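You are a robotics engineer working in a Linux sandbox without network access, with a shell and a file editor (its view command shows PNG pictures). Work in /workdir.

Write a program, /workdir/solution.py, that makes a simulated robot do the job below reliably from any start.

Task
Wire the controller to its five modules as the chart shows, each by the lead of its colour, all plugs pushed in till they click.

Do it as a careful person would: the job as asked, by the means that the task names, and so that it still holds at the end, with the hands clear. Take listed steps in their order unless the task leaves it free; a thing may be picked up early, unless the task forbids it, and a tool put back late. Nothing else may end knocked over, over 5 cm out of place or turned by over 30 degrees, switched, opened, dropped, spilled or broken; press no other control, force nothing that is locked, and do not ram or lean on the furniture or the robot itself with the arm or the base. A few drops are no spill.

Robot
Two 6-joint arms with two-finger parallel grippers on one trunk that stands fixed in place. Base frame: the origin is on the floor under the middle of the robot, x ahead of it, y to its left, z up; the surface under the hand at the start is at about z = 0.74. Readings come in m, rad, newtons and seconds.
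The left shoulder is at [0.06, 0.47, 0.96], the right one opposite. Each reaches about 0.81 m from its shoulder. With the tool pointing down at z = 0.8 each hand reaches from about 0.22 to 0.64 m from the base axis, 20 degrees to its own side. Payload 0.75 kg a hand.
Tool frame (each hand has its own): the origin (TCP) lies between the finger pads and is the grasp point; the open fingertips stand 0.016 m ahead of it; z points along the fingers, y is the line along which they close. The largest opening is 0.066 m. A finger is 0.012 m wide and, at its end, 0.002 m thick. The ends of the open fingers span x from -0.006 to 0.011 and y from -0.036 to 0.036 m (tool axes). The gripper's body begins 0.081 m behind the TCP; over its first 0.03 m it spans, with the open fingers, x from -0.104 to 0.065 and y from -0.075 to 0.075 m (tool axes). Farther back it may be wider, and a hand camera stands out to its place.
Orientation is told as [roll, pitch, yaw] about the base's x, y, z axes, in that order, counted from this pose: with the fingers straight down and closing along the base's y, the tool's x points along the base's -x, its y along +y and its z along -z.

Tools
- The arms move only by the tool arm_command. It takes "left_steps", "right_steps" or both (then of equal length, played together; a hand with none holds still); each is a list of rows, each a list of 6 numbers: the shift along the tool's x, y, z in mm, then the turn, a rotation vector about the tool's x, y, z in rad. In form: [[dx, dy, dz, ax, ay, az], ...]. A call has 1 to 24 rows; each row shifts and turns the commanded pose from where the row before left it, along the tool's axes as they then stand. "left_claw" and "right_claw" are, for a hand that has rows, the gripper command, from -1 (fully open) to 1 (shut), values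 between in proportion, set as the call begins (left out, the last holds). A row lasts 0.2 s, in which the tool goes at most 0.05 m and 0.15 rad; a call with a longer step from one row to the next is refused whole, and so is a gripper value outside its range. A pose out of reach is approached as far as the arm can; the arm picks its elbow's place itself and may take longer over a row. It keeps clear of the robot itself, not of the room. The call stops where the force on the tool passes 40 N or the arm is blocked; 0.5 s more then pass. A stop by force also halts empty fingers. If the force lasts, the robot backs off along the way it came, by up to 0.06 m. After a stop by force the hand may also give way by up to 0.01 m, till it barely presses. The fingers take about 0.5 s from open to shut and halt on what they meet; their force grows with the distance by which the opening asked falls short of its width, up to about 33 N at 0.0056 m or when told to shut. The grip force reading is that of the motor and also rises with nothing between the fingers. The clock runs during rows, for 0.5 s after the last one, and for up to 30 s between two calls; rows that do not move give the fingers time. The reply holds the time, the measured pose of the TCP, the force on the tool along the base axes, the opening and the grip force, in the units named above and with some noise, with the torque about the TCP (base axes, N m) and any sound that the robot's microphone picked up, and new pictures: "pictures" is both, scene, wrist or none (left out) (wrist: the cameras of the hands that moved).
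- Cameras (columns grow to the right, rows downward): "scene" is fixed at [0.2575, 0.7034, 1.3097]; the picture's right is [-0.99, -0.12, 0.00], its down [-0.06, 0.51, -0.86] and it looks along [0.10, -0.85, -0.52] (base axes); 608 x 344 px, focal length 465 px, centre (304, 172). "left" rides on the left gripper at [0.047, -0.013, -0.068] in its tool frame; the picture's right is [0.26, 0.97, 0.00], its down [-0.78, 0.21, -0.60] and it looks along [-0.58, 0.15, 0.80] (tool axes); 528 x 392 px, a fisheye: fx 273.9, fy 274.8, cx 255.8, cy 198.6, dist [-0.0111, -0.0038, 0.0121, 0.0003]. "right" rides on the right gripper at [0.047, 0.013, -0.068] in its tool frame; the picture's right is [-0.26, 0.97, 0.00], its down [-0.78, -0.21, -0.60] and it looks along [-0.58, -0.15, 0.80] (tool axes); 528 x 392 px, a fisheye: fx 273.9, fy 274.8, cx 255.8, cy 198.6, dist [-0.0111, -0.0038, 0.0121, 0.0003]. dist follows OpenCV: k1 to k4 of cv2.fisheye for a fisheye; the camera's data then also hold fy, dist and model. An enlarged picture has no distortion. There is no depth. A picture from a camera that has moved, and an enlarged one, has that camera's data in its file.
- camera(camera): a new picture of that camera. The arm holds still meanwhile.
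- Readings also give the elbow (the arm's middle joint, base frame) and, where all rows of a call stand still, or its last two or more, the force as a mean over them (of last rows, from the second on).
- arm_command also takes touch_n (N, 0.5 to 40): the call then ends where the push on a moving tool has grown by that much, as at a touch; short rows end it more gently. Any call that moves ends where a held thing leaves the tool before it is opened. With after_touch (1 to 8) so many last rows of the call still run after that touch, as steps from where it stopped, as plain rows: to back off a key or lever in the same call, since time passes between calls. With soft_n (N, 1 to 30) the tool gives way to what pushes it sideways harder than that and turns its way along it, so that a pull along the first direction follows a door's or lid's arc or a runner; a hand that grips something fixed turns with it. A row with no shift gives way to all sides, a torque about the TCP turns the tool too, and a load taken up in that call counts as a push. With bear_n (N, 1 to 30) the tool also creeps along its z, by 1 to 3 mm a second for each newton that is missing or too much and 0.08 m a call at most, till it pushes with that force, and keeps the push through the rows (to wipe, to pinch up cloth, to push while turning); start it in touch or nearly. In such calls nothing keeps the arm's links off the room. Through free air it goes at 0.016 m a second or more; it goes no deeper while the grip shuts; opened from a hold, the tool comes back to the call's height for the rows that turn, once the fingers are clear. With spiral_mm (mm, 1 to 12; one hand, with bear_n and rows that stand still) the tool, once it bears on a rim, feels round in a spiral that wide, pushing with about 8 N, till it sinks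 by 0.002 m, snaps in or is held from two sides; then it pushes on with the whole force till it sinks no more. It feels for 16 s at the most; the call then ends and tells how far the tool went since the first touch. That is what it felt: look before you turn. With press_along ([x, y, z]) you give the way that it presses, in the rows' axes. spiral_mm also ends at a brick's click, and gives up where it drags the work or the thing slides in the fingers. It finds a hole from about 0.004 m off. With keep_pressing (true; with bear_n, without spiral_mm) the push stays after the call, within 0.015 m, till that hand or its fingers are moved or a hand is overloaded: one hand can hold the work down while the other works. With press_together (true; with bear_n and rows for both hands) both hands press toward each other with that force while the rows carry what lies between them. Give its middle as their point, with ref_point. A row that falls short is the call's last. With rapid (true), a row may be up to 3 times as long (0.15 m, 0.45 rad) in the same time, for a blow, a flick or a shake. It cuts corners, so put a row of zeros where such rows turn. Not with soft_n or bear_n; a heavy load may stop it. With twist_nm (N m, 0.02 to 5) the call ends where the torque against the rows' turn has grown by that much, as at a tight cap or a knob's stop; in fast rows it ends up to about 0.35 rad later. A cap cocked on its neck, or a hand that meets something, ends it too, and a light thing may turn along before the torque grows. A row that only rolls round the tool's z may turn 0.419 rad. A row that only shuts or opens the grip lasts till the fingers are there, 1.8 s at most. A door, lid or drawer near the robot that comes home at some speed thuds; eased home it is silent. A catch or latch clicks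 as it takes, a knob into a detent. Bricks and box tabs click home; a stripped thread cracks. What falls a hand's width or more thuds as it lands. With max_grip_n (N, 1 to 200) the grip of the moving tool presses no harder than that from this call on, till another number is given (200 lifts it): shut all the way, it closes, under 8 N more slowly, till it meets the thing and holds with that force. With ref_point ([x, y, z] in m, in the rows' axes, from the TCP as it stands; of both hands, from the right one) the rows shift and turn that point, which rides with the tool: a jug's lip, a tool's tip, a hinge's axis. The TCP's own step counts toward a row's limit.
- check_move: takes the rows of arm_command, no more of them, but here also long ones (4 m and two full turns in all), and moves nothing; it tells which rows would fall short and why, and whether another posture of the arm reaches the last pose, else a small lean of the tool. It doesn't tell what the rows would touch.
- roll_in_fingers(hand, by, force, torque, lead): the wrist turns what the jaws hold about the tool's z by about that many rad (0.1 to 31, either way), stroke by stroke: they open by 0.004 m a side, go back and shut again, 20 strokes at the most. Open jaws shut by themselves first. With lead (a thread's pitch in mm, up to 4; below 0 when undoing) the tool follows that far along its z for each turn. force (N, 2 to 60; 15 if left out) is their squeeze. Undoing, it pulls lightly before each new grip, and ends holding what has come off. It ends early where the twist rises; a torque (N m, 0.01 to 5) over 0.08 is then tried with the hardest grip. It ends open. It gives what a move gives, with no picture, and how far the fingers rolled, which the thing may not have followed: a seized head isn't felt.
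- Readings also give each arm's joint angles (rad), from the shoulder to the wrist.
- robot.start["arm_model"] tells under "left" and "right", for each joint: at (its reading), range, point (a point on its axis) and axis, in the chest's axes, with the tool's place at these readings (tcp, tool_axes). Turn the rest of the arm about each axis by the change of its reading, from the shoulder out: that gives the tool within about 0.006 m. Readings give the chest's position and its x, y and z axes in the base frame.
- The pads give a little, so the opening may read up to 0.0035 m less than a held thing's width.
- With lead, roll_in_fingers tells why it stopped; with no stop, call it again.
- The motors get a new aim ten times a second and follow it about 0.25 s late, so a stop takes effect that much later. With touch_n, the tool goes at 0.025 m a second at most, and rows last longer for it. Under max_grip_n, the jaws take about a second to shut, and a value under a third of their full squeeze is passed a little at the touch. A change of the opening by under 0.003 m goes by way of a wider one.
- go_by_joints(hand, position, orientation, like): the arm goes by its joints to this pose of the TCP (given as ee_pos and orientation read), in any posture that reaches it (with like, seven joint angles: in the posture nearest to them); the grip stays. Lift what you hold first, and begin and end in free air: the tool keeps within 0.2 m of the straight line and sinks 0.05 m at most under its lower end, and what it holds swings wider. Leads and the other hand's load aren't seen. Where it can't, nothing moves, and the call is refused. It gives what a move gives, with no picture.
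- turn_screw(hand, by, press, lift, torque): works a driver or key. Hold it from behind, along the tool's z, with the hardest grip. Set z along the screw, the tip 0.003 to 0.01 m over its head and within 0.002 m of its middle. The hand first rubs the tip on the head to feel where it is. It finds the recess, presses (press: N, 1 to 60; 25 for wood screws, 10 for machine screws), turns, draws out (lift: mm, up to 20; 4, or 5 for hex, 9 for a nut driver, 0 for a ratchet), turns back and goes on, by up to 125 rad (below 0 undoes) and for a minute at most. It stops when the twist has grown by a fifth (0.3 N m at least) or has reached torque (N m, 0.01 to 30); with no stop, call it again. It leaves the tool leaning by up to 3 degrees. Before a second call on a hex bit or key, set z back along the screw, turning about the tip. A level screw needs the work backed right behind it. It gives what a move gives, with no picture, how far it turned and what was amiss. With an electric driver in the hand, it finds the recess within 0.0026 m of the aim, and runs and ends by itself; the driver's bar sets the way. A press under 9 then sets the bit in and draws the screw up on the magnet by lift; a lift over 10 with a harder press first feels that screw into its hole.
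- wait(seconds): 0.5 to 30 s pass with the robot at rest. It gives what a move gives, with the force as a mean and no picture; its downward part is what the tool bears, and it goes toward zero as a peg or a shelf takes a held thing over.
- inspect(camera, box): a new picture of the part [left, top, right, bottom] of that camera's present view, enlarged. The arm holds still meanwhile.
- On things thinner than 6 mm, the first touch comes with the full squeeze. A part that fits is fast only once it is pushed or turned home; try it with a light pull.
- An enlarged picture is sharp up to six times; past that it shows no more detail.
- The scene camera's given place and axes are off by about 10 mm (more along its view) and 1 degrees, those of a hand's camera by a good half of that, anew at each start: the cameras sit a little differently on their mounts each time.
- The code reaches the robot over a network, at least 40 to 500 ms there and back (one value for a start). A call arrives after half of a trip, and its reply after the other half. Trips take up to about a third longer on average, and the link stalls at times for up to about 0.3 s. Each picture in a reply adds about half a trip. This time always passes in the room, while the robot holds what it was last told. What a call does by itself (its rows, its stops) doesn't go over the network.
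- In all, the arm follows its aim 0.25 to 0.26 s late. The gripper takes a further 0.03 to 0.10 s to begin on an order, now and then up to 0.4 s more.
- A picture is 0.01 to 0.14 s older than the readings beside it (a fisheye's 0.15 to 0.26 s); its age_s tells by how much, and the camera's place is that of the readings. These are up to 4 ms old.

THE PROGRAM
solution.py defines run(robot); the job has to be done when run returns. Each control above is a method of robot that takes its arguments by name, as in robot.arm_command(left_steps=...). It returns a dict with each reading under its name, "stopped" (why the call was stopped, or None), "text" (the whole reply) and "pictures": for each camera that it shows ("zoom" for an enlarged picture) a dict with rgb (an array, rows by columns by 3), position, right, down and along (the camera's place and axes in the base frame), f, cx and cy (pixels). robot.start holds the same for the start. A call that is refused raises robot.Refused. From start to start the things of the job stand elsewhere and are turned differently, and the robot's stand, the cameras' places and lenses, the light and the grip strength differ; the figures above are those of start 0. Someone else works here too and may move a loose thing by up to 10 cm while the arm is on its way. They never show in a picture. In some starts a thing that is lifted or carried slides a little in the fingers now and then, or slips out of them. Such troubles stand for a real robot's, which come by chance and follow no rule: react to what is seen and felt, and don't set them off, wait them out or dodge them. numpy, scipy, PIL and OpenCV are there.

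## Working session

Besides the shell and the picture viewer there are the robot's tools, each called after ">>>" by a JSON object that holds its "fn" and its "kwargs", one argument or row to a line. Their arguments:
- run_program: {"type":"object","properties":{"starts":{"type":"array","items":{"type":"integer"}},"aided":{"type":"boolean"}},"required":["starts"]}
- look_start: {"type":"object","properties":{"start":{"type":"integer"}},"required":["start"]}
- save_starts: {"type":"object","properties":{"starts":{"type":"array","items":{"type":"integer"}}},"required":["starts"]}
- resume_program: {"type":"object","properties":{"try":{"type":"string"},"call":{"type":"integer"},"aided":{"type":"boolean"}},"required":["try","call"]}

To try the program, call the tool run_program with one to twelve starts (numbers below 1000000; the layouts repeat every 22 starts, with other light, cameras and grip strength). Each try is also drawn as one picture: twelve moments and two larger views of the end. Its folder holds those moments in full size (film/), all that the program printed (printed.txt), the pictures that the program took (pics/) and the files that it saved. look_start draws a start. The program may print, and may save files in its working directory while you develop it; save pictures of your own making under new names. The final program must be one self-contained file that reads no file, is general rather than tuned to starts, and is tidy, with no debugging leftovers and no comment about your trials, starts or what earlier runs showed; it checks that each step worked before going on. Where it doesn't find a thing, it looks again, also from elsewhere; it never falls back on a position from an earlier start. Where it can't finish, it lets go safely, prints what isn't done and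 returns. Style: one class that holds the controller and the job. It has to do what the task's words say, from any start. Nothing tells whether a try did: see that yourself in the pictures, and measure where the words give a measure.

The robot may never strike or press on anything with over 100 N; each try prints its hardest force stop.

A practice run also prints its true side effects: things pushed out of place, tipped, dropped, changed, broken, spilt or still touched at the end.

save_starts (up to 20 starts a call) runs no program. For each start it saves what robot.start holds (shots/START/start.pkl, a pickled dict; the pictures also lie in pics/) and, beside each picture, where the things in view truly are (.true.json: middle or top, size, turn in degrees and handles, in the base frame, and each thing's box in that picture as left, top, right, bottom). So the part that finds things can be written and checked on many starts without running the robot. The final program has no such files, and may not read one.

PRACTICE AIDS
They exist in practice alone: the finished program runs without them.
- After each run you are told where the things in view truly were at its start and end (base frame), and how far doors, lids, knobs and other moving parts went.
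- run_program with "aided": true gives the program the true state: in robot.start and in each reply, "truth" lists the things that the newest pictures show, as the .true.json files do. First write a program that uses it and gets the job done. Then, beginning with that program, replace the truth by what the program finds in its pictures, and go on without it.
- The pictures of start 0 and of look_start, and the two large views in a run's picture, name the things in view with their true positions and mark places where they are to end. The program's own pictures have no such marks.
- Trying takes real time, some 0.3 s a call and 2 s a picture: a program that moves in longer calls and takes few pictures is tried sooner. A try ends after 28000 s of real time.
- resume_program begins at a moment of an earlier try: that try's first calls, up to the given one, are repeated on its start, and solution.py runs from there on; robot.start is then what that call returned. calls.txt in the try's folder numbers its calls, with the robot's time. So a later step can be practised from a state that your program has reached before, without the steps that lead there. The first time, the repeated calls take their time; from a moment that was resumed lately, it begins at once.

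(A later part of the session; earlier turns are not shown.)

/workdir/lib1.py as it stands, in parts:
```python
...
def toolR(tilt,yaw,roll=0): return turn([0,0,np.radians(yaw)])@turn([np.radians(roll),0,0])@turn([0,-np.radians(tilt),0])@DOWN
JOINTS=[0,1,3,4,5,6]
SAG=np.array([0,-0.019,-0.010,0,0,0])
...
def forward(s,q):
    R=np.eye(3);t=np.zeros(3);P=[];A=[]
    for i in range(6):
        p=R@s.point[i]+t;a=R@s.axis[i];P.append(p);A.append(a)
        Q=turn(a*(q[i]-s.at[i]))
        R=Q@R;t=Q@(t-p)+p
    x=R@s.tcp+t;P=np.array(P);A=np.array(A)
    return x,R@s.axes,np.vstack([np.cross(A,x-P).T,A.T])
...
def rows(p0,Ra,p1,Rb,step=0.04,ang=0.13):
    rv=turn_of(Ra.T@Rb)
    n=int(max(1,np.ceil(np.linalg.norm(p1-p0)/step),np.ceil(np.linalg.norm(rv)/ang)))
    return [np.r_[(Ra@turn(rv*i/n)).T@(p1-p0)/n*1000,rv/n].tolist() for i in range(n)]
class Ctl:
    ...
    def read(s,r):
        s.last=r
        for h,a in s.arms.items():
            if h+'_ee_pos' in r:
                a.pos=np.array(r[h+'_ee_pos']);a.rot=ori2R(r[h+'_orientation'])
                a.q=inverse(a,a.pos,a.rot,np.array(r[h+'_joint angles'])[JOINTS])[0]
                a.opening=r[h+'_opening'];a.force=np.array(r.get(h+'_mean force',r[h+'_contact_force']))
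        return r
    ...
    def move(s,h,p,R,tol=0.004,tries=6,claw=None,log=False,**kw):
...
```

>>> {"fn": "run_program", "kwargs": {
  "starts": [18,3,1,6,8,12],
  "aided": true
}}

```text
start 18: the program ran to its end; ended at 108 s after 130 calls; force stops 0; side effects: none; picture: runs/008_start18/film.png
truly, at the start (base frame, m): green lead middle [0.303, 0.22, 0.743]; green plug middle [0.418, 0.209, 0.747], turned -109.0 degrees; green plug middle [0.4, 0.157, 0.747], turned -109.0 degrees; white lead middle [0.353, -0.033, 0.743]; white plug middle [0.467, -0.022, 0.747], turned -98.0 degrees; white plug middle [0.46, -0.075, 0.747], turned -98.0 degrees; black lead middle [0.282, -0.177, 0.743]; black plug middle [0.38, -0.118, 0.747], turned -72.0 degrees; black plug middle [0.397, -0.169, 0.747], turned -72.0 degrees; yellow lead middle [0.3, 0.345, 0.743]; yellow plug middle [0.414, 0.331, 0.747], turned -110.0 degrees; yellow plug middle [0.396, 0.28, 0.747], turned -110.0 degrees; red lead middle [0.355, 0.101, 0.743]; red plug middle [0.469, 0.085, 0.747], turned -112.0 degrees; red plug middle [0.449, 0.034, 0.747], turned -112.0 degrees; top cover middle [0.433, -0.305, 0.747], turned -90.0 degrees
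truly, at the end (base frame, m): green lead middle [0.303, 0.22, 0.743]; green plug middle [0.418, 0.209, 0.747], turned -109.0 degrees; green plug middle [0.4, 0.157, 0.747], turned -109.0 degrees; white lead middle [0.353, -0.033, 0.743]; white plug middle [0.467, -0.022, 0.747], turned -98.0 degrees; white plug middle [0.46, -0.075, 0.747], turned -98.0 degrees; black lead middle [0.282, -0.177, 0.743]; black plug middle [0.38, -0.118, 0.747], turned -72.0 degrees; black plug middle [0.397, -0.169, 0.747], turned -72.0 degrees; yellow lead middle [0.3, 0.345, 0.743]; yellow plug middle [0.414, 0.331, 0.747], turned -110.0 degrees; yellow plug middle [0.396, 0.28, 0.747], turned -110.0 degrees; red lead middle [0.355, 0.101, 0.743]; red plug middle [0.469, 0.085, 0.747], turned -112.0 degrees; red plug middle [0.449, 0.034, 0.747], turned -112.0 degrees; lamp core middle [0.343, -0.405, 0.752], turned -90.0 degrees
 [-1.   0.7 -1.4] [-0.1  1.3  2.4  2.7 -0.1  3.4] 1.9
left 0.16 8
    0 [ 0.8 -0.7  1.6] [ 0.9  2.2 -9.7 -2.2  9.5  3.9] 1.9
    1 [ 0.3 -0.1  0.2] [-0.1 -0.9  1.5 -1.5 -2.9  7.6] 0.3
left 0.04 2
    0 [ 1.2 -1.5  1.8] [ -1.7  -4.4   3.    2.8 -12.1   1. ] 2.6
    1 [-0.1 -1.6  0.3] [ 3.5  3.8 -7.5 -5.1  4.6  2.4] 1.6
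    2 [-1.2  1.  -2.2] [ 0.2  2.1  2.8  2.1  1.5 -1.5] 2.7
    3 [ 1.6 -1.5  2.9] [ -0.9   0.5 -11.1   2.1   6.2  -2.2] 3.6
    4 [-1.   1.7 -2.2] [-0.8 -1.3 10.1  0.3 -5.3 -1.3] 3.0
    5 [ 0.5 -0.3  0.5] [-0.9 -2.2  3.1  0.3 -6.2 -2.7] 0.7
    6 [ 0.7 -0.8  1.2] [-0.3 -2.7  1.9 -1.1 -6.2 -1.8] 1.6
    7 [1.  0.6 2. ] [-0.3 -1.2 -4.1 -4.4  7.8 -3. ] 2.3
left 0.04 8
    0 [-0.4 -0.3 -0.1] [ 0.9 -1.2  3.3 -4.9 -2.2 -1.2] 0.5
right -0.2 1
    0 [-1.   0.8 -1.1] [ 2.   4.2 -4.6  7.4  7.1 -2.4] 1.8
    1 [-0.3 -0.1  1. ] [ 1.9 -2.4  0.7 -4.9  3.3 -1.1] 1.0
    2 [0.2 1.7 0.2] [ 1.5  0.6 -1.2  2.  -4.6 -4.1] 1.7
    3 [-1.4 -0.1 -0. ] [ 0.2 -2.5  3.6  7.1 -0.5 -5.3] 1.4
    4 [1.4 0.  0.5] [  0.3   0.4  -0.7 -10.9  -2.7  -2.2] 1.4
    5 [ 0.2 -0.5  0.4] [ 0.2 -1.   0.9 -4.6  0.8  1. ] 0.6
right -0.2 6
    0 [-0.6  0.4  0.8] [ -0.   -6.2   9.8   0.7 -12.6   8.8] 1.1
    1 [ 0.5 -0.4 -1.2] [-0.9  5.2 -6.   1.   6.3 -1.8] 1.4
    2 [ 0.3 -0.3 -0.5] [-0.9  2.4 -3.   1.5  3.4 -3.9] 0.7
right -0.1 3
    0 [ 0.1 -1.3  0.7] [ -4.   -6.    7.9   6.4  -7.1 -12.4] 1.5
    1 [2.4 0.1 0.9] [-2.6  0.4 -3.  -4.2 -3.5 -2. ] 2.6
    2 [-2.  -0.9 -1.4] [ 3.1  0.1  4.7 -3.7  3.1  4.8] 2.6
    3 [-0.6  1.8  1. ] [ 1.8 -0.2 -4.3  5.9  2.4  5.9] 2.2
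    4 [-0.2 -0.1  0.1] [ 0.7 -3.5  7.5 -5.4 -8.9  6.4] 0.3
right -0.1 5
    0 [ 0.6 -0.6 -1.5] [-0.9  6.6 -8.3 -0.5  7.7  1.8] 1.7
    1 [ 1.2 -1.6  0.4] [-2.6  2.1 -6.  -0.1  9.8  1.2] 2.0
    2 [ 1.  -1.1 -0.3] [ -1.9  -4.6  10.9  -3.6 -10.4   3.6] 1.5
    3 [ 0.7 -1.3  0.4] [-2.6 -4.9  8.2  0.6 -5.   0.1] 1.5
    4 [0.5 0.6 1.3] [-0.2 -3.2  2.3 -0.5 -4.8  0.7] 1.5
    5 [0.4 0.9 0.8] [ 0.6  1.3 -5.  -0.8  1.6  1.7] 1.2
    6 [-1.   0.2  0.6] [ 1.8  2.1 -7.   1.1 11.1 -0.2] 1.2
    7 [-0.9  0.4  0.7] [ 1.7  2.2 -7.6  1.7 10.5 -0.7] 1.2
right 0.0 8
    0 [ 0.4  0.9 -1.2] [  0.1  -0.3   5.8  -1.6 -12.6  -1.3] 1.6
    1 [ 0.5  0.8 -1. ] [  0.1   0.1   4.3  -1.9 -10.7  -1.5] 1.4
    2 [-0.9  0.2 -0.4] [ 0.7  0.5 -0.1  2.7  1.6 -5.1] 1.0
    3 [1.4 1.1 2.3] [ -1.1   1.5 -10.3   1.4   4.1  -7.9] 2.9
    4 [ 0.5 -2.4 -1.2] [-1.5 -0.2  4.6 -4.4  2.4 -1. ] 2.7
    5 [ 0.5 -0.   0.5] [-1.7 -3.3  5.   2.6 -6.5 -2.3] 0.7
right 0.0 6

start 3: the program ran to its end; ended at 118 s after 132 calls; force stops 0; side effects: none; picture: runs/008_start3/film.png
truly, at the start (base frame, m): green lead middle [0.334, 0.046, 0.743]; green plug middle [0.44, 0.09, 0.747], turned -81.0 degrees; green plug middle [0.448, 0.036, 0.747], turned -81.0 degrees; white lead middle [0.325, -0.121, 0.744]; white plug middle [0.441, -0.104, 0.747], turned -95.0 degrees; white plug middle [0.431, -0.155, 0.747], turned -97.0 degrees; black lead middle [0.327, -0.196, 0.746]; black plug middle [0.435, -0.235, 0.747], turned -124.0 degrees; black plug middle [0.406, -0.279, 0.747], turned -125.0 degrees; yellow lead middle [0.275, 0.164, 0.743]; yellow plug middle [0.387, 0.189, 0.747], turned -91.0 degrees; yellow plug middle [0.386, 0.135, 0.747], turned -91.0 degrees; red lead middle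 [0.276, -0.042, 0.743]; red plug middle [0.383, -0.001, 0.747], turned -83.0 degrees; red plug middle [0.39, -0.055, 0.747], turned -83.0 degrees; divider disc middle [0.348, -0.43, 0.747], turned -90.0 degrees
truly, at the end (base frame, m): green lead middle [0.334, 0.046, 0.743]; green plug middle [0.44, 0.09, 0.747], turned -81.0 degrees; green plug middle [0.448, 0.036, 0.747], turned -81.0 degrees; white lead middle [0.325, -0.121, 0.744]; white plug middle [0.441, -0.104, 0.747], turned -95.0 degrees; white plug middle [0.431, -0.155, 0.747], turned -97.0 degrees; black lead middle [0.327, -0.196, 0.746]; black plug middle [0.435, -0.235, 0.747], turned -124.0 degrees; black plug middle [0.406, -0.279, 0.747], turned -125.0 degrees; yellow lead middle [0.275, 0.164, 0.743]; yellow plug middle [0.387, 0.189, 0.747], turned -91.0 degrees; yellow plug middle [0.386, 0.135, 0.747], turned -91.0 degrees; red lead middle [0.276, -0.042, 0.743]; red plug middle [0.383, -0.001, 0.747], turned -83.0 degrees; red plug middle [0.39, -0.055, 0.747], turned -83.0 degrees; divider disc middle [0.348, -0.43, 0.747], turned -90.0 degrees
1 -4.6  7.4] 1.1
    5 [-0.4  0.4  0.1] [-0.6  0.2 -2.4 10.2  3.4 -7.5] 0.6
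right -0.2 6
    0 [1.6 0.7 1.8] [ 0.5 -1.5 -2.9 -6.9 -0.5 -6.2] 2.5
    1 [-2.  -1.3 -2.5] [ 0.3  2.4  4.8  2.7  0.5 -3.2] 3.5
    2 [1.5 1.  1.1] [-0.9  0.3 -4.3  1.6 -1.3 -7.8] 2.1
    3 [-0.  -1.9 -0.3] [ -0.1  -0.4   2.8 -10.9   2.9  10.3] 1.9
    4 [2.6 1.6 2.5] [ 0.6 -0.6 -7.1 -6.8  0.4 11. ] 3.9
    5 [-3.2 -0.8 -4.3] [  0.5   5.    6.6  10.3  -3.3 -13.9] 5.5
    6 [1.7 1.6 2.9] [ 0.6 -2.5 -6.5  0.5  3.1  2.8] 3.7
    7 [-1.9 -1.9 -2.1] [-0.  -1.5 12.4 -6.9 -9.1 10.9] 3.5
right -0.2 8
    0 [ 1.4 -0.5  0.8] [-2.9 -1.3  0.1  0.1 -2.6  1.6] 1.7
    1 [2.  0.4 0.3] [-0.7  2.4 -3.7 -7.6 -2.6 13.6] 2.1
    2 [-0.9 -1.3 -2.3] [-0.2  2.2  4.1 -0.9 -1.   2.1] 2.8
    3 [0.8 0.7 2.1] [-0.2 -0.4 -7.4  2.3  7.9 -1.9] 2.3
    4 [-1.1  0.  -0.8] [ 0.8 -0.5  3.7  1.9 -2.7 -8.2] 1.4
    5 [ 0.1  1.  -0.2] [ 0.1  1.9 -3.1  3.3 -0.8 -4.4] 1.0
    6 [-0.6 -1.2 -1.9] [-0.3  1.9  3.5 -1.5 -0.8  4. ] 2.3
    7 [0.6 1.3 2.8] [-0.2 -4.1 -2.5  3.5 -0.1  4.1] 3.1
right -0.1 8
    0 [-0.3 -2.  -2.4] [-3.2 -0.   8.6  1.7 -7.9 -5.7] 3.1
    1 [1.7 1.1 2.5] [ 0.2 -0.3 -8.  -3.   5.3 -3.7] 3.2
    2 [-0.9 -0.8 -1.2] [ 0.7 -0.7  5.9 -2.7 -3.4 -0.8] 1.7
    3 [-0.5 -0.1 -0.9] [ 0.9  0.7  2.  -1.4 -1.7 -1.2] 1.0
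    4 [1.  1.1 1.2] [ 1.3  1.4 -6.6 -3.8  4.   4.3] 1.9
    5 [-1.5 -0.7 -1.4] [0.4 0.1 3.9 3.8 0.2 0.7] 2.1
    6 [0.7 1.3 1.8] [ 0.8 -0.4 -6.1  0.7  3.9  2.4] 2.4
    7 [-0.9 -0.8 -1.5] [ 0.7 -0.1  6.  -3.  -4.   2.4] 1.9
right -0.1 8
    0 [ 1.3 -1.5 -3. ] [ -2.2  10.7 -11.3  -1.6  10.5  -6.2] 3.6
    1 [ 0.6 -0.7 -0.2] [-3.5 -1.2  1.7  7.  -1.8 -8.4] 0.9
    2 [2.1 0.3 2. ] [-3.5 -0.7 -5.5  3.1  0.2 -8.4] 2.9
    3 [-1.5 -0.8 -1.3] [ 3.4 -0.2  5.3 -7.1  1.9  3.4] 2.2
    4 [-0.1  1.7  1.2] [  1.    3.9 -12.5   4.1   8.1   1.3] 2.1
    5 [-0.2 -0.9 -1.7] [ 0.2 -1.2  8.7 -4.  -6.7  2.4] 1.9
    6 [0.5 1.8 2.3] [-0.2 -1.7 -4.6  3.9 -1.4  2.8] 3.0
    7 [-0.4 -1.1 -1.1] [-0.8  1.1  0.7  1.8  3.8  2.7] 1.6
right 0.0 8
    0 [0.7 0.3 1.5] [-1.5 -2.  -1.1  2.7 -0.7 -8.2] 1.6
    1 [-0.  -1.5 -1.6] [-0.  -0.6  7.5 -5.4 -3.2 -2.1] 2.2
    2 [0.9 2.3 1.8] [  0.3   6.3 -18.6   3.6   8.8  -0.2] 3.0
    3 [-1.2 -1.8 -3. ] [  0.3  -4.6  19.6  -3.2 -13.    1.3] 3.7
    4 [1.  0.8 2.3] [ 0.8  0.9 -8.4 -4.1  5.6  7. ] 2.6
    5 [-0.9  1.1  0.3] [ 0.4  1.2 -4.5  7.   2.8  4.8] 1.5
    6 [-1.1 -0.9 -2.8] [ 0.4  1.   7.1  0.3 -3.9  4.5] 3.2
    7 [1.6 1.9 4.6] [ -0.4   0.9 -17.    1.6  10.3   2.7] 5.2
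right 0.0 8

start 1: the program ran to its end; ended at 131 s after 119 calls; force stops 0; side effects: none; picture: runs/008_start1/film.png
truly, at the start (base frame, m): green lead middle [0.325, 0.248, 0.743]; green plug middle [0.442, 0.254, 0.747], turned -107.0 degrees; green plug middle [0.426, 0.202, 0.747], turned -107.0 degrees; white lead middle [0.341, 0.014, 0.743]; white plug middle [0.452, 0.044, 0.747], turned -88.0 degrees; white plug middle [0.453, -0.01, 0.747], turned -88.0 degrees; black lead middle [0.378, -0.131, 0.743]; black plug middle [0.466, -0.056, 0.747], turned -63.0 degrees; black plug middle [0.49, -0.104, 0.747], turned -63.0 degrees; yellow lead middle [0.27, 0.353, 0.743]; yellow plug middle [0.383, 0.333, 0.747], turned -114.0 degrees; yellow plug middle [0.362, 0.283, 0.747], turned -114.0 degrees; red lead middle [0.359, 0.168, 0.743]; red plug middle [0.472, 0.145, 0.747], turned -115.0 degrees; red plug middle [0.449, 0.096, 0.747], turned -115.0 degrees; divider disc middle [0.348, -0.28, 0.747], turned -90.0 degrees
truly, at the end (base frame, m): green lead middle [0.325, 0.248, 0.743]; green plug middle [0.442, 0.254, 0.747], turned -107.0 degrees; green plug middle [0.426, 0.202, 0.747], turned -107.0 degrees; white lead middle [0.341, 0.014, 0.743]; white plug middle [0.452, 0.044, 0.747], turned -88.0 degrees; white plug middle [0.453, -0.01, 0.747], turned -88.0 degrees; black lead middle [0.378, -0.131, 0.743]; black plug middle [0.466, -0.056, 0.747], turned -63.0 degrees; black plug middle [0.49, -0.104, 0.747], turned -63.0 degrees; yellow lead middle [0.27, 0.353, 0.743]; yellow plug middle [0.383, 0.333, 0.747], turned -114.0 degrees; yellow plug middle [0.362, 0.283, 0.747], turned -114.0 degrees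; red lead middle [0.359, 0.168, 0.743]; red plug middle [0.472, 0.145, 0.747], turned -115.0 degrees; red plug middle [0.449, 0.096, 0.747], turned -115.0 degrees; lamp core middle [0.348, -0.415, 0.752], turned -90.0 degrees
0.9 -1.2 -1.8 -2.3 -1.2  0. ] 1.7
    3 [-0.4 -0.9 -0.8] [ 0.6  3.6 -4.7  7.6  3.7 -5.6] 1.3
    4 [-0.  -0.1  1.6] [ 1.1 -2.7 -1.4 -0.8  5.1 -6. ] 1.6
    5 [-0.6  0.1 -1. ] [ 0.4 -0.7  6.3 -3.  -8.9 -5.3] 1.2
    6 [ 0.6 -0.9 -0.6] [ 0.5  4.5 -6.2  1.5  3.1 -3.9] 1.3
    7 [ 1.  -0.5  1.7] [ 0.6 -0.4 -6.  -1.5  7.2 -4.5] 2.0
left 0.16 8
    0 [ 1.   0.5 -0.7] [ -2.2   6.4 -11.1   4.1  11.   -1.1] 1.3
    1 [ 0.9  1.3 -0.8] [-2.8  1.6 -0.5  1.1  1.5 -1.1] 1.8
    2 [ 0.8  1.2 -0.6] [-1.9  0.8  0.8 -1.4  0.4  1.3] 1.5
    3 [ 1.5 -2.   3. ] [ -1.   -5.6   1.7   0.6 -11.7  -0.5] 3.9
    4 [-0.4 -0.5  0.2] [ 0.5 -1.6  2.5  1.5 -3.6  1.7] 0.7
left 0.04 5
    0 [-2.2  0.5 -2. ] [ 3.  -0.4  7.6 -1.7 -2.   3.9] 3.1
    1 [-1.6 -0.5 -1.4] [ 2.8  3.1 -1.6  0.7  3.8  6.4] 2.2
    2 [-1.7  0.7 -2.4] [1.5 2.8 2.2 1.3 2.8 5.8] 3.1
    3 [ 0.8  0.7 -0.4] [-1.8  0.8 -0.1 -0.4 -0.2  7.2] 1.1
    4 [ 1.1 -0.6  1.5] [-2.5 -2.3 -0.9  4.8 -3.7  0.7] 1.9
    5 [1.6 1.7 0.5] [-2.4 -2.7  4.9 -6.5 -3.1 -0.8] 2.4
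    6 [2.1 0.  1.5] [-1.6  1.9 -8.2 -3.6  5.5 -1.2] 2.5
    7 [ 0.1  0.8 -0.9] [-1.9  2.2 -2.2  4.5  4.1 -2.4] 1.2
left 0.04 8
    0 [-1.7  2.  -0. ] [ 5.7 -1.5  3.4 -2.4 -4.2  5.8] 2.6
    1 [ 2.  -3.  -1.5] [-9.9  2.5  1.1  6.4 -5.4  3.1] 3.9
    2 [ 2.2 -0.6  1.6] [-4.1 -0.9 -4.9  1.9  2.9 -2. ] 2.8
    3 [-1.9 -1.2 -1.2] [ 1.3 -1.   6.4 -2.2  0.1  0.5] 2.6
    4 [ 0.1  1.7 -0.6] [ 1.5  3.7 -4.8  5.6  0.2  3.1] 1.8
    5 [-0.3  0.5  0.9] [ 1.7 -2.5  1.1 -1.7 -0.1  5.5] 1.1
    6 [ 0.2 -0.3 -0.5] [ 0.4  1.1  0.8 -5.7 -1.2  7.3] 0.6
right -0.2 7
    0 [1.2 0.5 0.5] [-0.6  1.3 -3.8 -0.5  0.3  7.7] 1.3
    1 [-0.   0.3  0.2] [-0.4 -0.7  0.7  2.7 -2.3 -4.5] 0.4
right -0.2 2
    0 [0.1 0.2 0.1] [ 1.5  1.5 -2.5 -4.2  3.3 12.5] 0.2
right -0.1 1
    0 [ 0.9  0.4 -0.2] [-1.2  3.7 -7.   3.3  4.5 -7.1] 1.0
    1 [-0.6  0.1  0.8] [-1.5 -1.7 -1.9 11.5  4.4 -7.5] 1.0
    2 [-0.1 -0.8 -0.7] [-1.3 -2.7  8.4 -1.7 -9.8 -3.2] 1.0
    3 [1.8 0.  0.5] [-1.1  3.8 -8.9 -3.1  7.5  6.4] 1.9
    4 [-0.4 -0.5  0.7] [-0.3 -2.9  2.3  1.5  1.   7. ] 1.0
    5 [ 1.5 -0.1  0.7] [-1.3 -0.3 -1.  -4.8 -2.3  4.6] 1.7
    6 [-0.4 -0.5 -1.3] [-0.2  1.5  1.5  0.7 -0.8  3.8] 1.4
    7 [0.3 0.5 0.1] [-0.4  1.9 -4.7  3.5  3.5  4.9] 0.6
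right -0.1 8
    0 [-0.   0.7 -1.9] [  1.6  13.1 -19.8  -0.5  16.2  -8.6] 2.0
    1 [-0.1  0.1 -0.1] [ 1.   3.  -5.6 -1.6  6.3 -7.4] 0.2
right 0.0 2
    0 [0.1 1.3 2.7] [  0.5 -11.4  14.9  -1.3 -18.1  15.2] 3.0
    1 [0.4 0.1 0.2] [ 0.3  4.3 -9.  -1.2  8.2 -3.4] 0.4
right 0.0 2

start 6: the program ran to its end; ended at 175 s after 139 calls; force stops 0; side effects: none; picture: runs/008_start6/film.png
truly, at the start (base frame, m): green lead middle [0.267, 0.116, 0.744]; green plug middle [0.371, 0.176, 0.748], turned -73.0 degrees; green plug middle [0.381, 0.094, 0.748], turned -83.0 degrees; white lead middle [0.258, -0.046, 0.743]; white plug middle [0.36, 0.006, 0.747], turned -77.0 degrees; white plug middle [0.373, -0.046, 0.747], turned -77.0 degrees; black lead middle [0.375, -0.068, 0.743]; black plug middle [0.484, -0.024, 0.747], turned -111.0 degrees; black plug middle [0.465, -0.074, 0.747], turned -111.0 degrees; yellow lead middle [0.376, 0.156, 0.744]; yellow plug middle [0.463, 0.231, 0.747], turned -64.0 degrees; yellow plug middle [0.489, 0.181, 0.747], turned -64.0 degrees; red lead middle [0.366, 0.112, 0.744]; red plug middle [0.481, 0.135, 0.748], turned -91.0 degrees; red plug middle [0.475, 0.082, 0.747], turned -88.0 degrees; divider disc middle [0.348, -0.33, 0.747], turned -90.0 degrees
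truly, at the end (base frame, m): green lead middle [0.267, 0.116, 0.744]; green plug middle [0.371, 0.176, 0.748], turned -73.0 degrees; green plug middle [0.381, 0.094, 0.748], turned -83.0 degrees; white lead middle [0.258, -0.046, 0.743]; white plug middle [0.36, 0.006, 0.747], turned -77.0 degrees; white plug middle [0.373, -0.046, 0.747], turned -77.0 degrees; black lead middle [0.375, -0.068, 0.743]; black plug middle [0.484, -0.024, 0.747], turned -111.0 degrees; black plug middle [0.465, -0.074, 0.747], turned -111.0 degrees; yellow lead middle [0.376, 0.156, 0.744]; yellow plug middle [0.463, 0.231, 0.747], turned -64.0 degrees; yellow plug middle [0.489, 0.181, 0.747], turned -64.0 degrees; red lead middle [0.366, 0.112, 0.744]; red plug middle [0.481, 0.135, 0.748], turned -91.0 degrees; red plug middle [0.475, 0.082, 0.747], turned -88.0 degrees; lamp core middle [0.343, -0.405, 0.752], turned -90.0 degrees
8
    1 [-1.1 -0.3 -1.9] [-0.2  2.2  3.2  3.7 -3.5  1.8] 2.2
    2 [1.5 0.8 2.2] [ -2.   -3.6  -2.    3.9  -2.9 -10.1] 2.8
    3 [-0.1 -1.6 -2.6] [-1.9  4.6  2.5 -4.  -2.6 11.6] 3.1
    4 [0.1 0.1 1.4] [-1.1 -4.6  2.8  2.8 -3.6 -2.7] 1.4
    5 [-0.  -0.5 -1.4] [-0.   3.   0.8 -4.1 -1.5 -0.5] 1.5
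    6 [0.5 0.4 1.2] [ 0.2 -2.7  0.9 -2.3 -2.6 -0.2] 1.3
    7 [-0.5  0.6 -0. ] [ 2.2  0.2 -0.4 -1.1  1.4  4.8] 0.8
right -0.2 8
    0 [-0.6  0.5 -1.5] [  0.1   3.7  -1.4   7.1  -0.3 -13.6] 1.8
    1 [-0.8 -0.2 -1. ] [ 0.   1.4  0.8  4.1  0.7 -0.9] 1.4
    2 [ 0.4 -0.1  1.7] [-0.2 -2.6 -2.6  1.7  5.9 -4.7] 1.7
    3 [-0.6 -0.3 -2.8] [-0.2  4.8  3.2 -0.9 -6.7 -4.3] 2.9
    4 [1.5 1.7 2.3] [ 0.5 -2.4 -3.8 -0.2 -2.1 -5.5] 3.2
    5 [-0.4 -0.8 -1.9] [ 0.6  4.3  0.2 -4.4  1.6  0.5] 2.1
    6 [-0.7 -1.2 -1. ] [ 0.1 -0.   4.7 -5.2 -1.7  5.3] 1.7
    7 [2.2 1.5 2.1] [-0.1  0.2 -8.  -0.7  2.3  5.3] 3.3
right -0.2 8
    0 [ 0.1 -1.2  0.5] [-3.2 -4.3  5.9  4.8 -4.5 -4.1] 1.3
    1 [0.2 0.  0.6] [ 1.1 -0.3 -0.8 -4.9  2.1 -0.6] 0.6
right -0.1 2
    0 [ 0.1 -0.5  0.6] [-0.  -0.8 -1.1 -1.1  4.4 -2.5] 0.8
    1 [-0.7 -0.6 -1.6] [ 2.   0.8  5.4 -7.9 -4.1 10.9] 1.8
    2 [-1.1  0.7  1.3] [ 2.  -5.4  5.5  0.1 -4.6 -2.8] 1.9
    3 [-0.6  0.8 -0.7] [ 0.8  1.3 -0.4  3.6 -1.8 -8.1] 1.2
    4 [-0.4  0.8 -0.6] [ 0.6  2.3 -3.   4.5  1.3  0. ] 1.1
    5 [ 0.5 -0.3  0.8] [-0.4 -2.8  3.1 -4.  -3.6  9. ] 1.0
    6 [ 0.8  0.2 -0.4] [-0.   4.2 -6.6 -1.4  5.6  2.2] 0.9
    7 [-0.9  0.6 -0.3] [  0.1   0.2  -0.8   7.9   0.7 -12.1] 1.1
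right -0.1 8
    0 [ 1.9 -0.1 -1. ] [ -3.7  12.6 -22.9   6.7  16.9 -13.4] 2.1
    1 [ 1.7 -0.5 -0.1] [-1.7  4.6 -8.3 -3.   5.7 -1.2] 1.8
    2 [-1.2  0.1 -0.8] [ 2.2 -3.   9.2 -2.9 -6.9  2.5] 1.5
    3 [-1.3  0.3 -0.7] [ 2.4 -3.4  9.5 -2.5 -7.7  5.2] 1.5
    4 [-1.1  0.4 -0.6] [ 2.2 -2.7  7.8 -2.3 -6.8  4.6] 1.3
    5 [0.6 1.5 3.2] [ -0.3   1.5 -14.7   5.4  11.5   1.9] 3.6
    6 [ 0.1 -1.  -1.6] [-0.1 -0.2  6.4 -4.2 -4.7  4.6] 1.9
    7 [-0.8  0.5  1.3] [-0.2 -2.1 -1.7  7.   3.7  3. ] 1.6
right 0.0 8
    0 [ 1.  -0.5  2.6] [-0.9 -9.1 10.6 -4.9 -8.7  3.7] 2.8
    1 [0.5 0.6 0.4] [-0.5  1.6 -4.3  1.6  0.7 -2. ] 0.9
    2 [ 0.5 -0.6  0.4] [-0.1  3.3 -7.8 -2.4  9.9 -2.2] 0.9
    3 [ 0.5 -0.4  0.6] [-0.3  2.3 -6.5 -1.4  7.8 -2.7] 0.8
    4 [-0.3  0.9 -0.5] [ 0.2  1.9 -2.4  3.6 -1.2 -1.6] 1.1
    5 [-0.4 -1.1 -1.2] [ 0.  -4.4 13.4 -3.4 -9.5 -4.3] 1.7
    6 [0.5 0.9 0.8] [ 0.6  2.4 -6.9 -1.   3.  -2.2] 1.3
    7 [-0.4  0.2 -0.7] [ 0.5  4.  -6.1  2.   5.8 -4.8] 0.9
right 0.0 8

start 8: the program ran to its end; ended at 128 s after 145 calls; force stops 0; side effects: none; picture: runs/008_start8/film.png
truly, at the start (base frame, m): green lead middle [0.278, 0.063, 0.743]; green plug middle [0.391, 0.084, 0.747], turned -93.0 degrees; green plug middle [0.388, 0.03, 0.747], turned -93.0 degrees; white lead middle [0.317, -0.172, 0.743]; white plug middle [0.425, -0.132, 0.747], turned -84.0 degrees; white plug middle [0.431, -0.186, 0.747], turned -84.0 degrees; black lead middle [0.306, -0.27, 0.743]; black plug middle [0.421, -0.266, 0.747], turned -102.0 degrees; black plug middle [0.41, -0.319, 0.747], turned -102.0 degrees; yellow lead middle [0.287, 0.229, 0.743]; yellow plug middle [0.402, 0.222, 0.747], turned -107.0 degrees; yellow plug middle [0.386, 0.17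, 0.747], turned -107.0 degrees; red lead middle [0.364, -0.05, 0.743]; red plug middle [0.47, -0.005, 0.747], turned -81.0 degrees; red plug middle [0.478, -0.058, 0.747], turned -81.0 degrees; top cover middle [0.433, -0.405, 0.747], turned -90.0 degrees
truly, at the end (base frame, m): green lead middle [0.278, 0.063, 0.743]; green plug middle [0.391, 0.084, 0.747], turned -93.0 degrees; green plug middle [0.388, 0.03, 0.747], turned -93.0 degrees; white lead middle [0.317, -0.172, 0.743]; white plug middle [0.425, -0.132, 0.747], turned -84.0 degrees; white plug middle [0.431, -0.186, 0.747], turned -84.0 degrees; black lead middle [0.306, -0.27, 0.743]; black plug middle [0.421, -0.266, 0.747], turned -102.0 degrees; black plug middle [0.41, -0.319, 0.747], turned -102.0 degrees; yellow lead middle [0.287, 0.229, 0.743]; yellow plug middle [0.402, 0.222, 0.747], turned -107.0 degrees; yellow plug middle [0.386, 0.17, 0.747], turned -107.0 degrees; red lead middle [0.364, -0.05, 0.743]; red plug middle [0.47, -0.005, 0.747], turned -81.0 degrees; red plug middle [0.478, -0.058, 0.747], turned -81.0 degrees; divider disc middle [0.348, -0.43, 0.747], turned -90.0 degrees
 [-1.4 -1.3 -6.3 -1.  -4.1  0.9] 4.2
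    7 [ 1.1  0.8 -0.1] [-1.8 -2.8  7.2 -4.7 -9.5 -0.5] 1.3
left 0.04 8
    0 [2.3 0.9 1.2] [-4.4  0.4 -5.   1.8  3.4  0.1] 2.7
    1 [-1.2  0.5 -0.7] [ 1.9 -1.1  4.8 -2.7 -0.2  1.6] 1.5
    2 [-0.5 -1.6  1.8] [ 2.  -2.9 -0.5  0.9 -1.6  0.4] 2.4
    3 [-0.5  0.2 -0.8] [ 0.8  2.5 -2.3 -0.   4.6  0.8] 1.0
    4 [-0.3  0.5 -0.4] [ 0.6  0.3  1.  -1.9  1.7  2. ] 0.8
    5 [ 0.6 -0.7  1.1] [ 0.3 -1.6  0.2 -2.3 -3.3  3.1] 1.4
    6 [ 1.7 -0.6  1.9] [-2.1 -1.6 -3.   0.7 -2.   7.5] 2.6
    7 [-0.3  2.2 -0.9] [-1.4 -1.1  4.7 -0.6  3.1 -1.9] 2.4
left 0.04 8
    0 [0.5 0.6 2. ] [ 1.  -5.2  2.7 -5.6 -4.5  4.9] 2.1
    1 [-0.   0.4 -0.1] [ 0.7 -1.   3.5 -4.5 -7.   6.8] 0.4
right -0.2 2
    0 [-0.   0.9 -2.1] [ 2.1  8.3 -6.9  0.6  5.1 -0.1] 2.3
    1 [-2.3  0.8  1.2] [ 2.7 -6.3  5.5  8.1 -0.5 -5.1] 2.7
    2 [ 0.9  0.4 -0.9] [ 1.   4.3 -2.8 -7.2 -1.  -1.3] 1.3
    3 [-0.6 -0.2  0.2] [-1.  -1.4  0.7  7.8  1.4 -5.6] 0.7
right -0.2 4
    0 [1.1 0.1 1.9] [-0.8 -2.6 -1.3 -2.4  0.4 -3.9] 2.2
    1 [ 0.3 -0.6  0.3] [ -1.5   0.6  -3.1   3.2   5.6 -10.8] 0.7
    2 [-0.2 -0.7 -0.5] [-0.6  0.6  0.4  0.8  2.   5.7] 0.9
    3 [-0.3 -0.7 -0.5] [-0.4  0.4  0.8  0.7  1.8  6. ] 0.9
    4 [1.3 1.  1.6] [-0.6 -0.8 -3.5 -0.8 -1.4  7.3] 2.3
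    5 [-0.9 -1.  -1. ] [ 0.2 -1.7  7.3 -2.3 -4.6 -3.3] 1.7
    6 [0.9 2.3 1. ] [  0.1   3.9 -11.8   7.6   5.1  -9.1] 2.7
    7 [ 0.  -1.3 -1.1] [  0.4  -0.7   7.1 -10.2  -5.7  11. ] 1.7
right -0.1 8
    0 [-0.   0.9  0. ] [ 1.4  2.2 -4.3  0.1  3.1  2.6] 0.9
    1 [-1.3 -0.2  0.4] [ 2.  -3.3  4.6 -1.2  0.1  4.9] 1.4
    2 [0.4 2.3 0.1] [  1.2   4.8 -10.2   5.9   4.    2.2] 2.4
    3 [-0.  -0.8 -1.4] [-1.   3.1 -1.3  1.1  2.7  3.5] 1.6
    4 [-0.  -1.5 -0.4] [-1.9 -0.3  1.1  1.6  3.3  2. ] 1.5
    5 [1.3 0.9 2.3] [-0.3 -3.9  0.1 -3.6 -4.7 -0.6] 2.8
    6 [0.1 1.8 1.9] [ 0.9 -3.1 -1.3  3.5 -3.   2. ] 2.7
    7 [-0.5  0.8 -0.4] [ 1.5  2.2 -3.4  2.2  3.1  1.4] 1.0
right -0.1 8
    0 [ 1.4 -1.3 -2.2] [-2.6  6.1 -4.5 -1.4  3.  -6. ] 2.9
    1 [ 1.3 -1.2  0. ] [-2.4 -1.7  3.7 -2.3 -2.9  1.2] 1.8
    2 [-0.1 -0.3 -0.3] [-0.4 -2.1  5.1  0.3 -4.1  2.2] 0.5
right 0.0 3
    0 [-0.6  1.6  3.7] [ 2.  -2.2 -8.3  2.6  8.6 -0.4] 4.0
    1 [-2.5 -1.  -3.7] [  2.2  -2.6  17.4  -0.5 -10.6  -2.9] 4.6
    2 [0.4 1.  2.7] [ 1.1 -1.7 -4.9 -2.2  3.4 -4.5] 2.9
    3 [ 0.7 -0.1  1.1] [-0.1 -2.   1.2 -3.6 -1.4 -5.3] 1.3
    4 [ 0.6 -0.4 -1.1] [-0.7  0.7  3.  -2.4 -4.7 -7. ] 1.3
    5 [-0.3 -0.4 -0.3] [-0.8  2.2 -4.3  4.2  6.4 -7. ] 0.6
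right 0.0 6

start 12: the program ran to its end; ended at 150 s after 133 calls; force stops 0; side effects: none; picture: runs/008_start12/film.png
truly, at the start (base frame, m): green lead middle [0.28, 0.081, 0.743]; green plug middle [0.394, 0.097, 0.747], turned -96.0 degrees; green plug middle [0.388, 0.043, 0.747], turned -96.0 degrees; white lead middle [0.277, -0.102, 0.745]; white plug middle [0.389, -0.125, 0.747], turned -114.0 degrees; white plug middle [0.366, -0.174, 0.747], turned -115.0 degrees; black lead middle [0.355, -0.323, 0.743]; black plug middle [0.443, -0.249, 0.747], turned -64.0 degrees; black plug middle [0.467, -0.298, 0.747], turned -64.0 degrees; yellow lead middle [0.304, 0.231, 0.743]; yellow plug middle [0.412, 0.189, 0.747], turned -125.0 degrees; yellow plug middle [0.38, 0.145, 0.747], turned -125.0 degrees; red lead middle [0.357, -0.078, 0.743]; red plug middle [0.459, -0.026, 0.747], turned -76.0 degrees; red plug middle [0.472, -0.078, 0.747], turned -76.0 degrees; divider disc middle [0.348, -0.43, 0.747], turned -90.0 degrees
truly, at the end (base frame, m): green lead middle [0.28, 0.081, 0.743]; green plug middle [0.394, 0.097, 0.747], turned -96.0 degrees; green plug middle [0.388, 0.043, 0.747], turned -96.0 degrees; white lead middle [0.277, -0.102, 0.745]; white plug middle [0.389, -0.125, 0.747], turned -114.0 degrees; white plug middle [0.366, -0.174, 0.747], turned -115.0 degrees; black lead middle [0.355, -0.323, 0.743]; black plug middle [0.443, -0.249, 0.747], turned -64.0 degrees; black plug middle [0.467, -0.298, 0.747], turned -64.0 degrees; yellow lead middle [0.304, 0.231, 0.743]; yellow plug middle [0.412, 0.189, 0.747], turned -125.0 degrees; yellow plug middle [0.38, 0.145, 0.747], turned -125.0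 degrees; red lead middle [0.357, -0.078, 0.743]; red plug middle [0.459, -0.026, 0.747], turned -76.0 degrees; red plug middle [0.472, -0.078, 0.747], turned -76.0 degrees; divider disc middle [0.348, -0.43, 0.747], turned -90.0 degrees
.5] [ -0.1   6.8 -12.6   4.7  11.5  -6.3] 0.8
    1 [-0.8  0.7 -0.8] [-0.2  0.9 -0.   3.7  4.3 -6.8] 1.4
    2 [-0.   0.5  0.3] [-0.1 -4.9  9.6 -3.7 -9.2 -6.1] 0.6
left 0.04 3
    0 [3.  0.7 1.7] [-3.6 -0.3 -4.1 -4.8  0.4 -1.9] 3.5
    1 [-1.2  1.1 -1.8] [-1.2  4.  -3.8  8.9 10.  -2.3] 2.5
    2 [-0.2 -0.5  0.1] [ 0.2 -1.   1.6  1.5 -3.2 -3.3] 0.5
left 0.04 3
    0 [-0.3  1.7  1. ] [ 1.  -1.5 -2.4 10.1  0.1 -4.5] 2.0
    1 [-1.3 -0.1 -1.2] [ 1.6  1.6  1.3  1.9  1.9 -4.1] 1.8
    2 [0.5 0.1 2.1] [ 0.1 -6.1  4.  -5.7 -4.9 -6. ] 2.2
    3 [-1.1 -0.2 -4. ] [ 0.9  8.3  1.2 -0.5 -3.6 -3.2] 4.2
    4 [0.3 0.8 0.8] [-0.4  0.6 -5.9  9.8  6.4 -5.8] 1.2
    5 [ 0.1 -0.6 -0.1] [-0.  -1.8  5.3 -8.8 -6.4  0.5] 0.6
right -0.2 6
    0 [ 0.5 -0.1 -1. ] [ 0.4  4.2 -3.1 -4.   2.3  5.8] 1.1
    1 [-0.7  0.4  1.1] [ 0.6 -3.2  0.6  6.1  2.  -2.2] 1.4
    2 [ 0.2  0.3 -0.6] [-0.8  1.3  0.5  2.  -4.4  0.8] 0.7
    3 [ 1.  -0.9  1.7] [-0.9 -3.1 -0.6 -6.3  3.6  6.3] 2.1
    4 [-2.2 -2.3 -5. ] [-0.5  7.6  5.9 -0.9 -1.3  5.1] 6.0
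    5 [2.9 2.8 4.8] [  0.8  -4.4 -10.2   0.7   3.2   8.1] 6.2
    6 [-1.8 -0.9 -2.8] [-0.9  1.4  9.   3.  -9.9 -2.9] 3.5
    7 [ 1.1 -1.1  1.1] [-2.9 -2.3  0.  -1.3  0.7 -5.9] 1.8
right -0.2 8
    0 [ 0.3 -0.8 -0.2] [-0.7  0.7 -0.5 -1.9  2.6 -1.1] 0.9
    1 [-0.2 -1.7 -0.2] [-0.9 -1.9  4.6 -3.1  0.8  2. ] 1.7
    2 [1.4 0.6 3.2] [-0.8 -4.4 -2.7 -1.4  1.2  3. ] 3.5
    3 [-0.3 -0.9 -0.7] [-0.9 -1.5  5.7 -0.8 -4.7  7.4] 1.2
    4 [-0.1  0.7  0.2] [ 0.1  3.1 -8.   6.5  8.7 -8.5] 0.7
    5 [-0.1 -0.6 -1.3] [ 1.1  2.4  1.1 -6.5  0.   4.5] 1.5
    6 [-1.1  1.6  1.2] [ 1.4 -3.2  1.1  7.2 -2.8  4.3] 2.3
    7 [0.6 0.5 1.1] [ 1.7 -1.3  0.1 -8.5 -1.5  7.2] 1.3
right -0.1 8
    0 [ 0.1 -0.7 -1.7] [-2.3  1.8  2.3  3.7 -4.3 -1.8] 1.8
    1 [ 0.4 -0.7  1. ] [-1.9 -3.3  2.1  1.7 -0.6 -1.4] 1.3
    2 [0.7 0.4 0.7] [ 1.4 -0.2 -0.9 -7.7 -0.6  2.6] 1.1
    3 [-1.6 -0.3 -2.6] [ 0.7  2.3  4.5  3.8 -3.8 -0.2] 3.0
    4 [-0.2  0.6 -0.2] [ 0.6  2.5 -5.   3.7  5.1  1.1] 0.7
right -0.1 5
    0 [ 0.8  0.2 -1.8] [ -0.8  10.3 -14.8   1.4  10.1  -7.4] 2.0
    1 [ 1.1 -1.3 -0.3] [-3.4 -0.9  2.2  2.3 -1.1 -5.8] 1.7
    2 [ 1.4 -0.6  0.9] [-2.5  0.2 -3.6  0.8  3.1 -1.8] 1.8
    3 [-0.8  0.3 -1.7] [ 1.2  0.5  4.9 -0.4 -5.9 -0.9] 1.9
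    4 [0.7 1.5 2.6] [ 0.3  0.1 -8.9  1.1  4.6 -0.9] 3.1
    5 [-0.3  0.1 -0.4] [ 0.8  1.  -0.7 -0.8  1.1 -0.7] 0.5
right 0.0 6
    0 [-0.4 -0.8  1.3] [ -0.2 -12.1  20.3  -2.4 -15.    6. ] 1.6
    1 [-0.1  0.1  0.3] [-0.3  2.2 -6.1  2.9  6.4  2.1] 0.3
right 0.0 2
```

```bash
cd /workdir; head -90 runs/008_start18/printed.txt; grep -h '^left\|^right' runs/008*/printed.txt | awk '{print $3}' | sort | uniq -c
```

```text
    0 [-0.2  0.4 -2.4] [ 0.4  6.3 -0.4 -6.1 -1.5  2.2] 2.4
    1 [-0.4 -0.5  1.3] [ 0.4 -3.9  0.   7.9  2.6  5.8] 1.5
    2 [-0.4  0.5 -1.8] [  0.2   2.9   4.1 -10.3  -7.1  12.6] 1.9
    3 [ 3.2 -1.9  3.9] [-1.  -4.2 -9.6  8.   3.4 -7.8] 5.4
    4 [-2.   0.7 -2.3] [ 2.6  4.1  1.5 -3.3  5.4  6.4] 3.1
    5 [ 0.6 -2.4  2.7] [ 3.4 -5.9 -0.6  1.1 -2.9  9.5] 3.7
    6 [-1.2  0.1 -1.3] [-0.6  2.   0.2 11.3  2.  -5.5] 1.7
    7 [-0.7  0.9  0.9] [ 0.7 -3.3  0.5 -1.6  7.8 -9.7] 1.5
left 0.28 8
    0 [ 1.8 -0.6 -1.7] [-1.   6.9 -2.6 -7.9 -9.3  0.3] 2.5
    1 [-0.3 -0.4  0.5] [ 0.9 -2.2  2.2 -0.9 -2.5  1.6] 0.7
    2 [ 0.2 -0.6 -1.9] [ 0.7  5.   0.9 -5.4 -8.   6.5] 2.0
    3 [ 0.7 -1.1  1.3] [ 0.9 -2.2 -1.2  0.3 -1.9  9.4] 1.9
    4 [-2.6  1.4 -2.4] [0.9 2.6 4.1 1.  4.7 4.9] 3.8
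    5 [ 1.2 -1.5  2.4] [ 0.6 -4.1 -2.8  3.9 -0.7  0.6] 3.1
    6 [-1.5  1.5 -2.9] [ 0.1  4.3  5.4 -9.3 -3.2  4.5] 3.6
    7 [ 0.9 -0.5  2.3] [-0.9 -5.4  0.1  2.5 -2.1  2.5] 2.5
left 0.28 8
    0 [2.1 1.4 1.2] [-3.3 -1.3 -1.3 -6.8  1.3  0.6] 2.8
    1 [-0.1  2.5 -1.1] [-3.2 -0.7  5.3 -1.6 -0.7  2.2] 2.8
    2 [0.4 0.2 0.1] [-3.1 -0.2 -1.3  9.3 -0.2 -2. ] 0.5
left 0.16 3
    0 [-0.5  0.6  2.1] [ 1.2 -5.9  2.7 -3.   4.2  2.6] 2.2
    1 [ 0.1 -1.9  0.1] [ 2.6  0.9 -0.9 -2.5 -5.5  4.3] 1.9
    2 [-1.   0.3 -0.4] [ 2.   1.6 -2.5  0.8  8.9  4.8] 1.1
    3 [-0.6  0.3 -0.4] [ 0.1  1.4 -2.4  5.   6.3  5.3] 0.8
    4 [ 1.4 -0.6  0.3] [-2.8  0.1 -0.9  3.5 -7.2  5.6] 1.5
    5 [1.2 0.6 0.8] [-3.2 -2.5  2.2 -0.2 -5.5  5.5] 1.5
    6 [1.7 0.8 0.8] [-1.9 -0.4 -1.3 -7.   0.1  7.9] 2.0
    7 [-1.   0.7 -1.4] [-0.1  1.3  2.4  2.7 -0.1  3.4] 1.9
left 0.16 8
    0 [ 0.8 -0.7  1.6] [ 0.9  2.2 -9.7 -2.2  9.5  3.9] 1.9
    1 [ 0.3 -0.1  0.2] [-0.1 -0.9  1.5 -1.5 -2.9  7.6] 0.3
left 0.04 2
    0 [ 1.2 -1.5  1.8] [ -1.7  -4.4   3.    2.8 -12.1   1. ] 2.6
    1 [-0.1 -1.6  0.3] [ 3.5  3.8 -7.5 -5.1  4.6  2.4] 1.6
    2 [-1.2  1.  -2.2] [ 0.2  2.1  2.8  2.1  1.5 -1.5] 2.7
    3 [ 1.6 -1.5  2.9] [ -0.9   0.5 -11.1   2.1   6.2  -2.2] 3.6
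    4 [-1.   1.7 -2.2] [-0.8 -1.3 10.1  0.3 -5.3 -1.3] 3.0
    5 [ 0.5 -0.3  0.5] [-0.9 -2.2  3.1  0.3 -6.2 -2.7] 0.7
    6 [ 0.7 -0.8  1.2] [-0.3 -2.7  1.9 -1.1 -6.2 -1.8] 1.6
    7 [1.  0.6 2. ] [-0.3 -1.2 -4.1 -4.4  7.8 -3. ] 2.3
left 0.04 8
    0 [-0.4 -0.3 -0.1] [ 0.9 -1.2  3.3 -4.9 -2.2 -1.2] 0.5
right -0.2 1
    0 [-1.   0.8 -1.1] [ 2.   4.2 -4.6  7.4  7.1 -2.4] 1.8
    1 [-0.3 -0.1  1. ] [ 1.9 -2.4  0.7 -4.9  3.3 -1.1] 1.0
    2 [0.2 1.7 0.2] [ 1.5  0.6 -1.2  2.  -4.6 -4.1] 1.7
    3 [-1.4 -0.1 -0. ] [ 0.2 -2.5  3.6  7.1 -0.5 -5.3] 1.4
    4 [1.4 0.  0.5] [  0.3   0.4  -0.7 -10.9  -2.7  -2.2] 1.4
    5 [ 0.2 -0.5  0.4] [ 0.2 -1.   0.9 -4.6  0.8  1. ] 0.6
right -0.2 6
    0 [-0.6  0.4  0.8] [ -0.   -6.2   9.8   0.7 -12.6   8.8] 1.1
    1 [ 0.5 -0.4 -1.2] [-0.9  5.2 -6.   1.   6.3 -1.8] 1.4
    2 [ 0.3 -0.3 -0.5] [-0.9  2.4 -3.   1.5  3.4 -3.9] 0.7
right -0.1 3
    0 [ 0.1 -1.3  0.7] [ -4.   -6.    7.9   6.4  -7.1 -12.4] 1.5
    1 [2.4 0.1 0.9] [-2.6  0.4 -3.  -4.2 -3.5 -2. ] 2.6
    2 [-2.  -0.9 -1.4] [ 3.1  0.1  4.7 -3.7  3.1  4.8] 2.6
    3 [-0.6  1.8  1. ] [ 1.8 -0.2 -4.3  5.9  2.4  5.9] 2.2
    4 [-0.2 -0.1  0.1] [ 0.7 -3.5  7.5 -5.4 -8.9  6.4] 0.3
right -0.1 5
    0 [ 0.6 -0.6 -1.5] [-0.9  6.6 -8.3 -0.5  7.7  1.8] 1.7
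    1 [ 1.2 -1.6  0.4] [-2.6  2.1 -6.  -0.1  9.8  1.2] 2.0
    2 [ 1.  -1.1 -0.3] [ -1.9  -4.6  10.9  -3.6 -10.4   3.6] 1.5
    3 [ 0.7 -1.3  0.4] [-2.6 -4.9  8.2  0.6 -5.   0.1] 1.5
    4 [0.5 0.6 1.3] [-0.2 -3.2  2.3 -0.5 -4.8  0.7] 1.5
    5 [0.4 0.9 0.8] [ 0.6  1.3 -5.  -0.8  1.6  1.7] 1.2
    6 [-1.   0.2  0.6] [ 1.8  2.1 -7.   1.1 11.1 -0.2] 1.2
    7 [-0.9  0.4  0.7] [ 1.7  2.2 -7.6  1.7 10.5 -0.7] 1.2
right 0.0 8
    0 [ 0.4  0.9 -1.2] [  0.1  -0.3   5.8  -1.6 -12.6  -1.3] 1.6
    1 [ 0.5  0.8 -1. ] [  0.1   0.1   4.3  -1.9 -10.7  -1.5] 1.4
    2 [-0.9  0.2 -0.4] [ 0.7  0.5 -0.1  2.7  1.6 -5.1] 1.0
    3 [1.4 1.1 2.3] [ -1.1   1.5 -10.3   1.4   4.1  -7.9] 2.9
    4 [ 0.5 -2.4 -1.2] [-1.5 -0.2  4.6 -4.4  2.4 -1. ] 2.7
    5 [ 0.5 -0.   0.5] [-1.7 -3.3  5.   2.6 -6.5 -2.3] 0.7
right 0.0 6
      6 1
      8 2
      7 3
      1 4
      4 5
      6 6
      1 7
     39 8
```

```bash
cd /workdir; cat lib1.py > solution.py; cat >> solution.py <<'E'
def run(robot):
    c=Ctl(robot);h='left';a=c.arms[h];data=[]
    c.move('right',[0.30,-0.40,1.05],toolR(0,0))
    c.move(h,[0.45,0.16,0.83],toolR(20,0))
    qc=a.q+SAG+a.slack
    for j,size,n in ((4,0.004,1),(4,0.02,1),(4,0.02,5),(1,0.012,1),(1,0.04,1),(1,0.04,5),(2,0.03,1),(2,0.03,5),(0,0.015,1),(0,0.015,5)):
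        for sg in (1,1,-1,-1,1,-1,1,-1):
            dq=np.zeros(6);dq[j]=sg*size;R=[]
            for i in range(n):
                R+=rows(*forward(a,qc)[:2],*forward(a,qc+dq/n)[:2]);qc=qc+dq/n
            q0=np.array(c.last[h+'_joint angles'])[JOINTS];p0=a.pos
            c.read(robot.arm_command(left_steps=R));q1=np.array(c.last[h+'_joint angles'])[JOINTS];p1=a.pos
            c.read(robot.wait(seconds=0.5));q2=np.array(c.last[h+'_joint angles'])[JOINTS]
            data.append((j,size,n,sg,q1-q0,q2-q1,qc-q2,p1-p0,a.pos-p1))
    pickle.dump(data,open('id.pkl','wb'))
E
```

```text
(no output)
```

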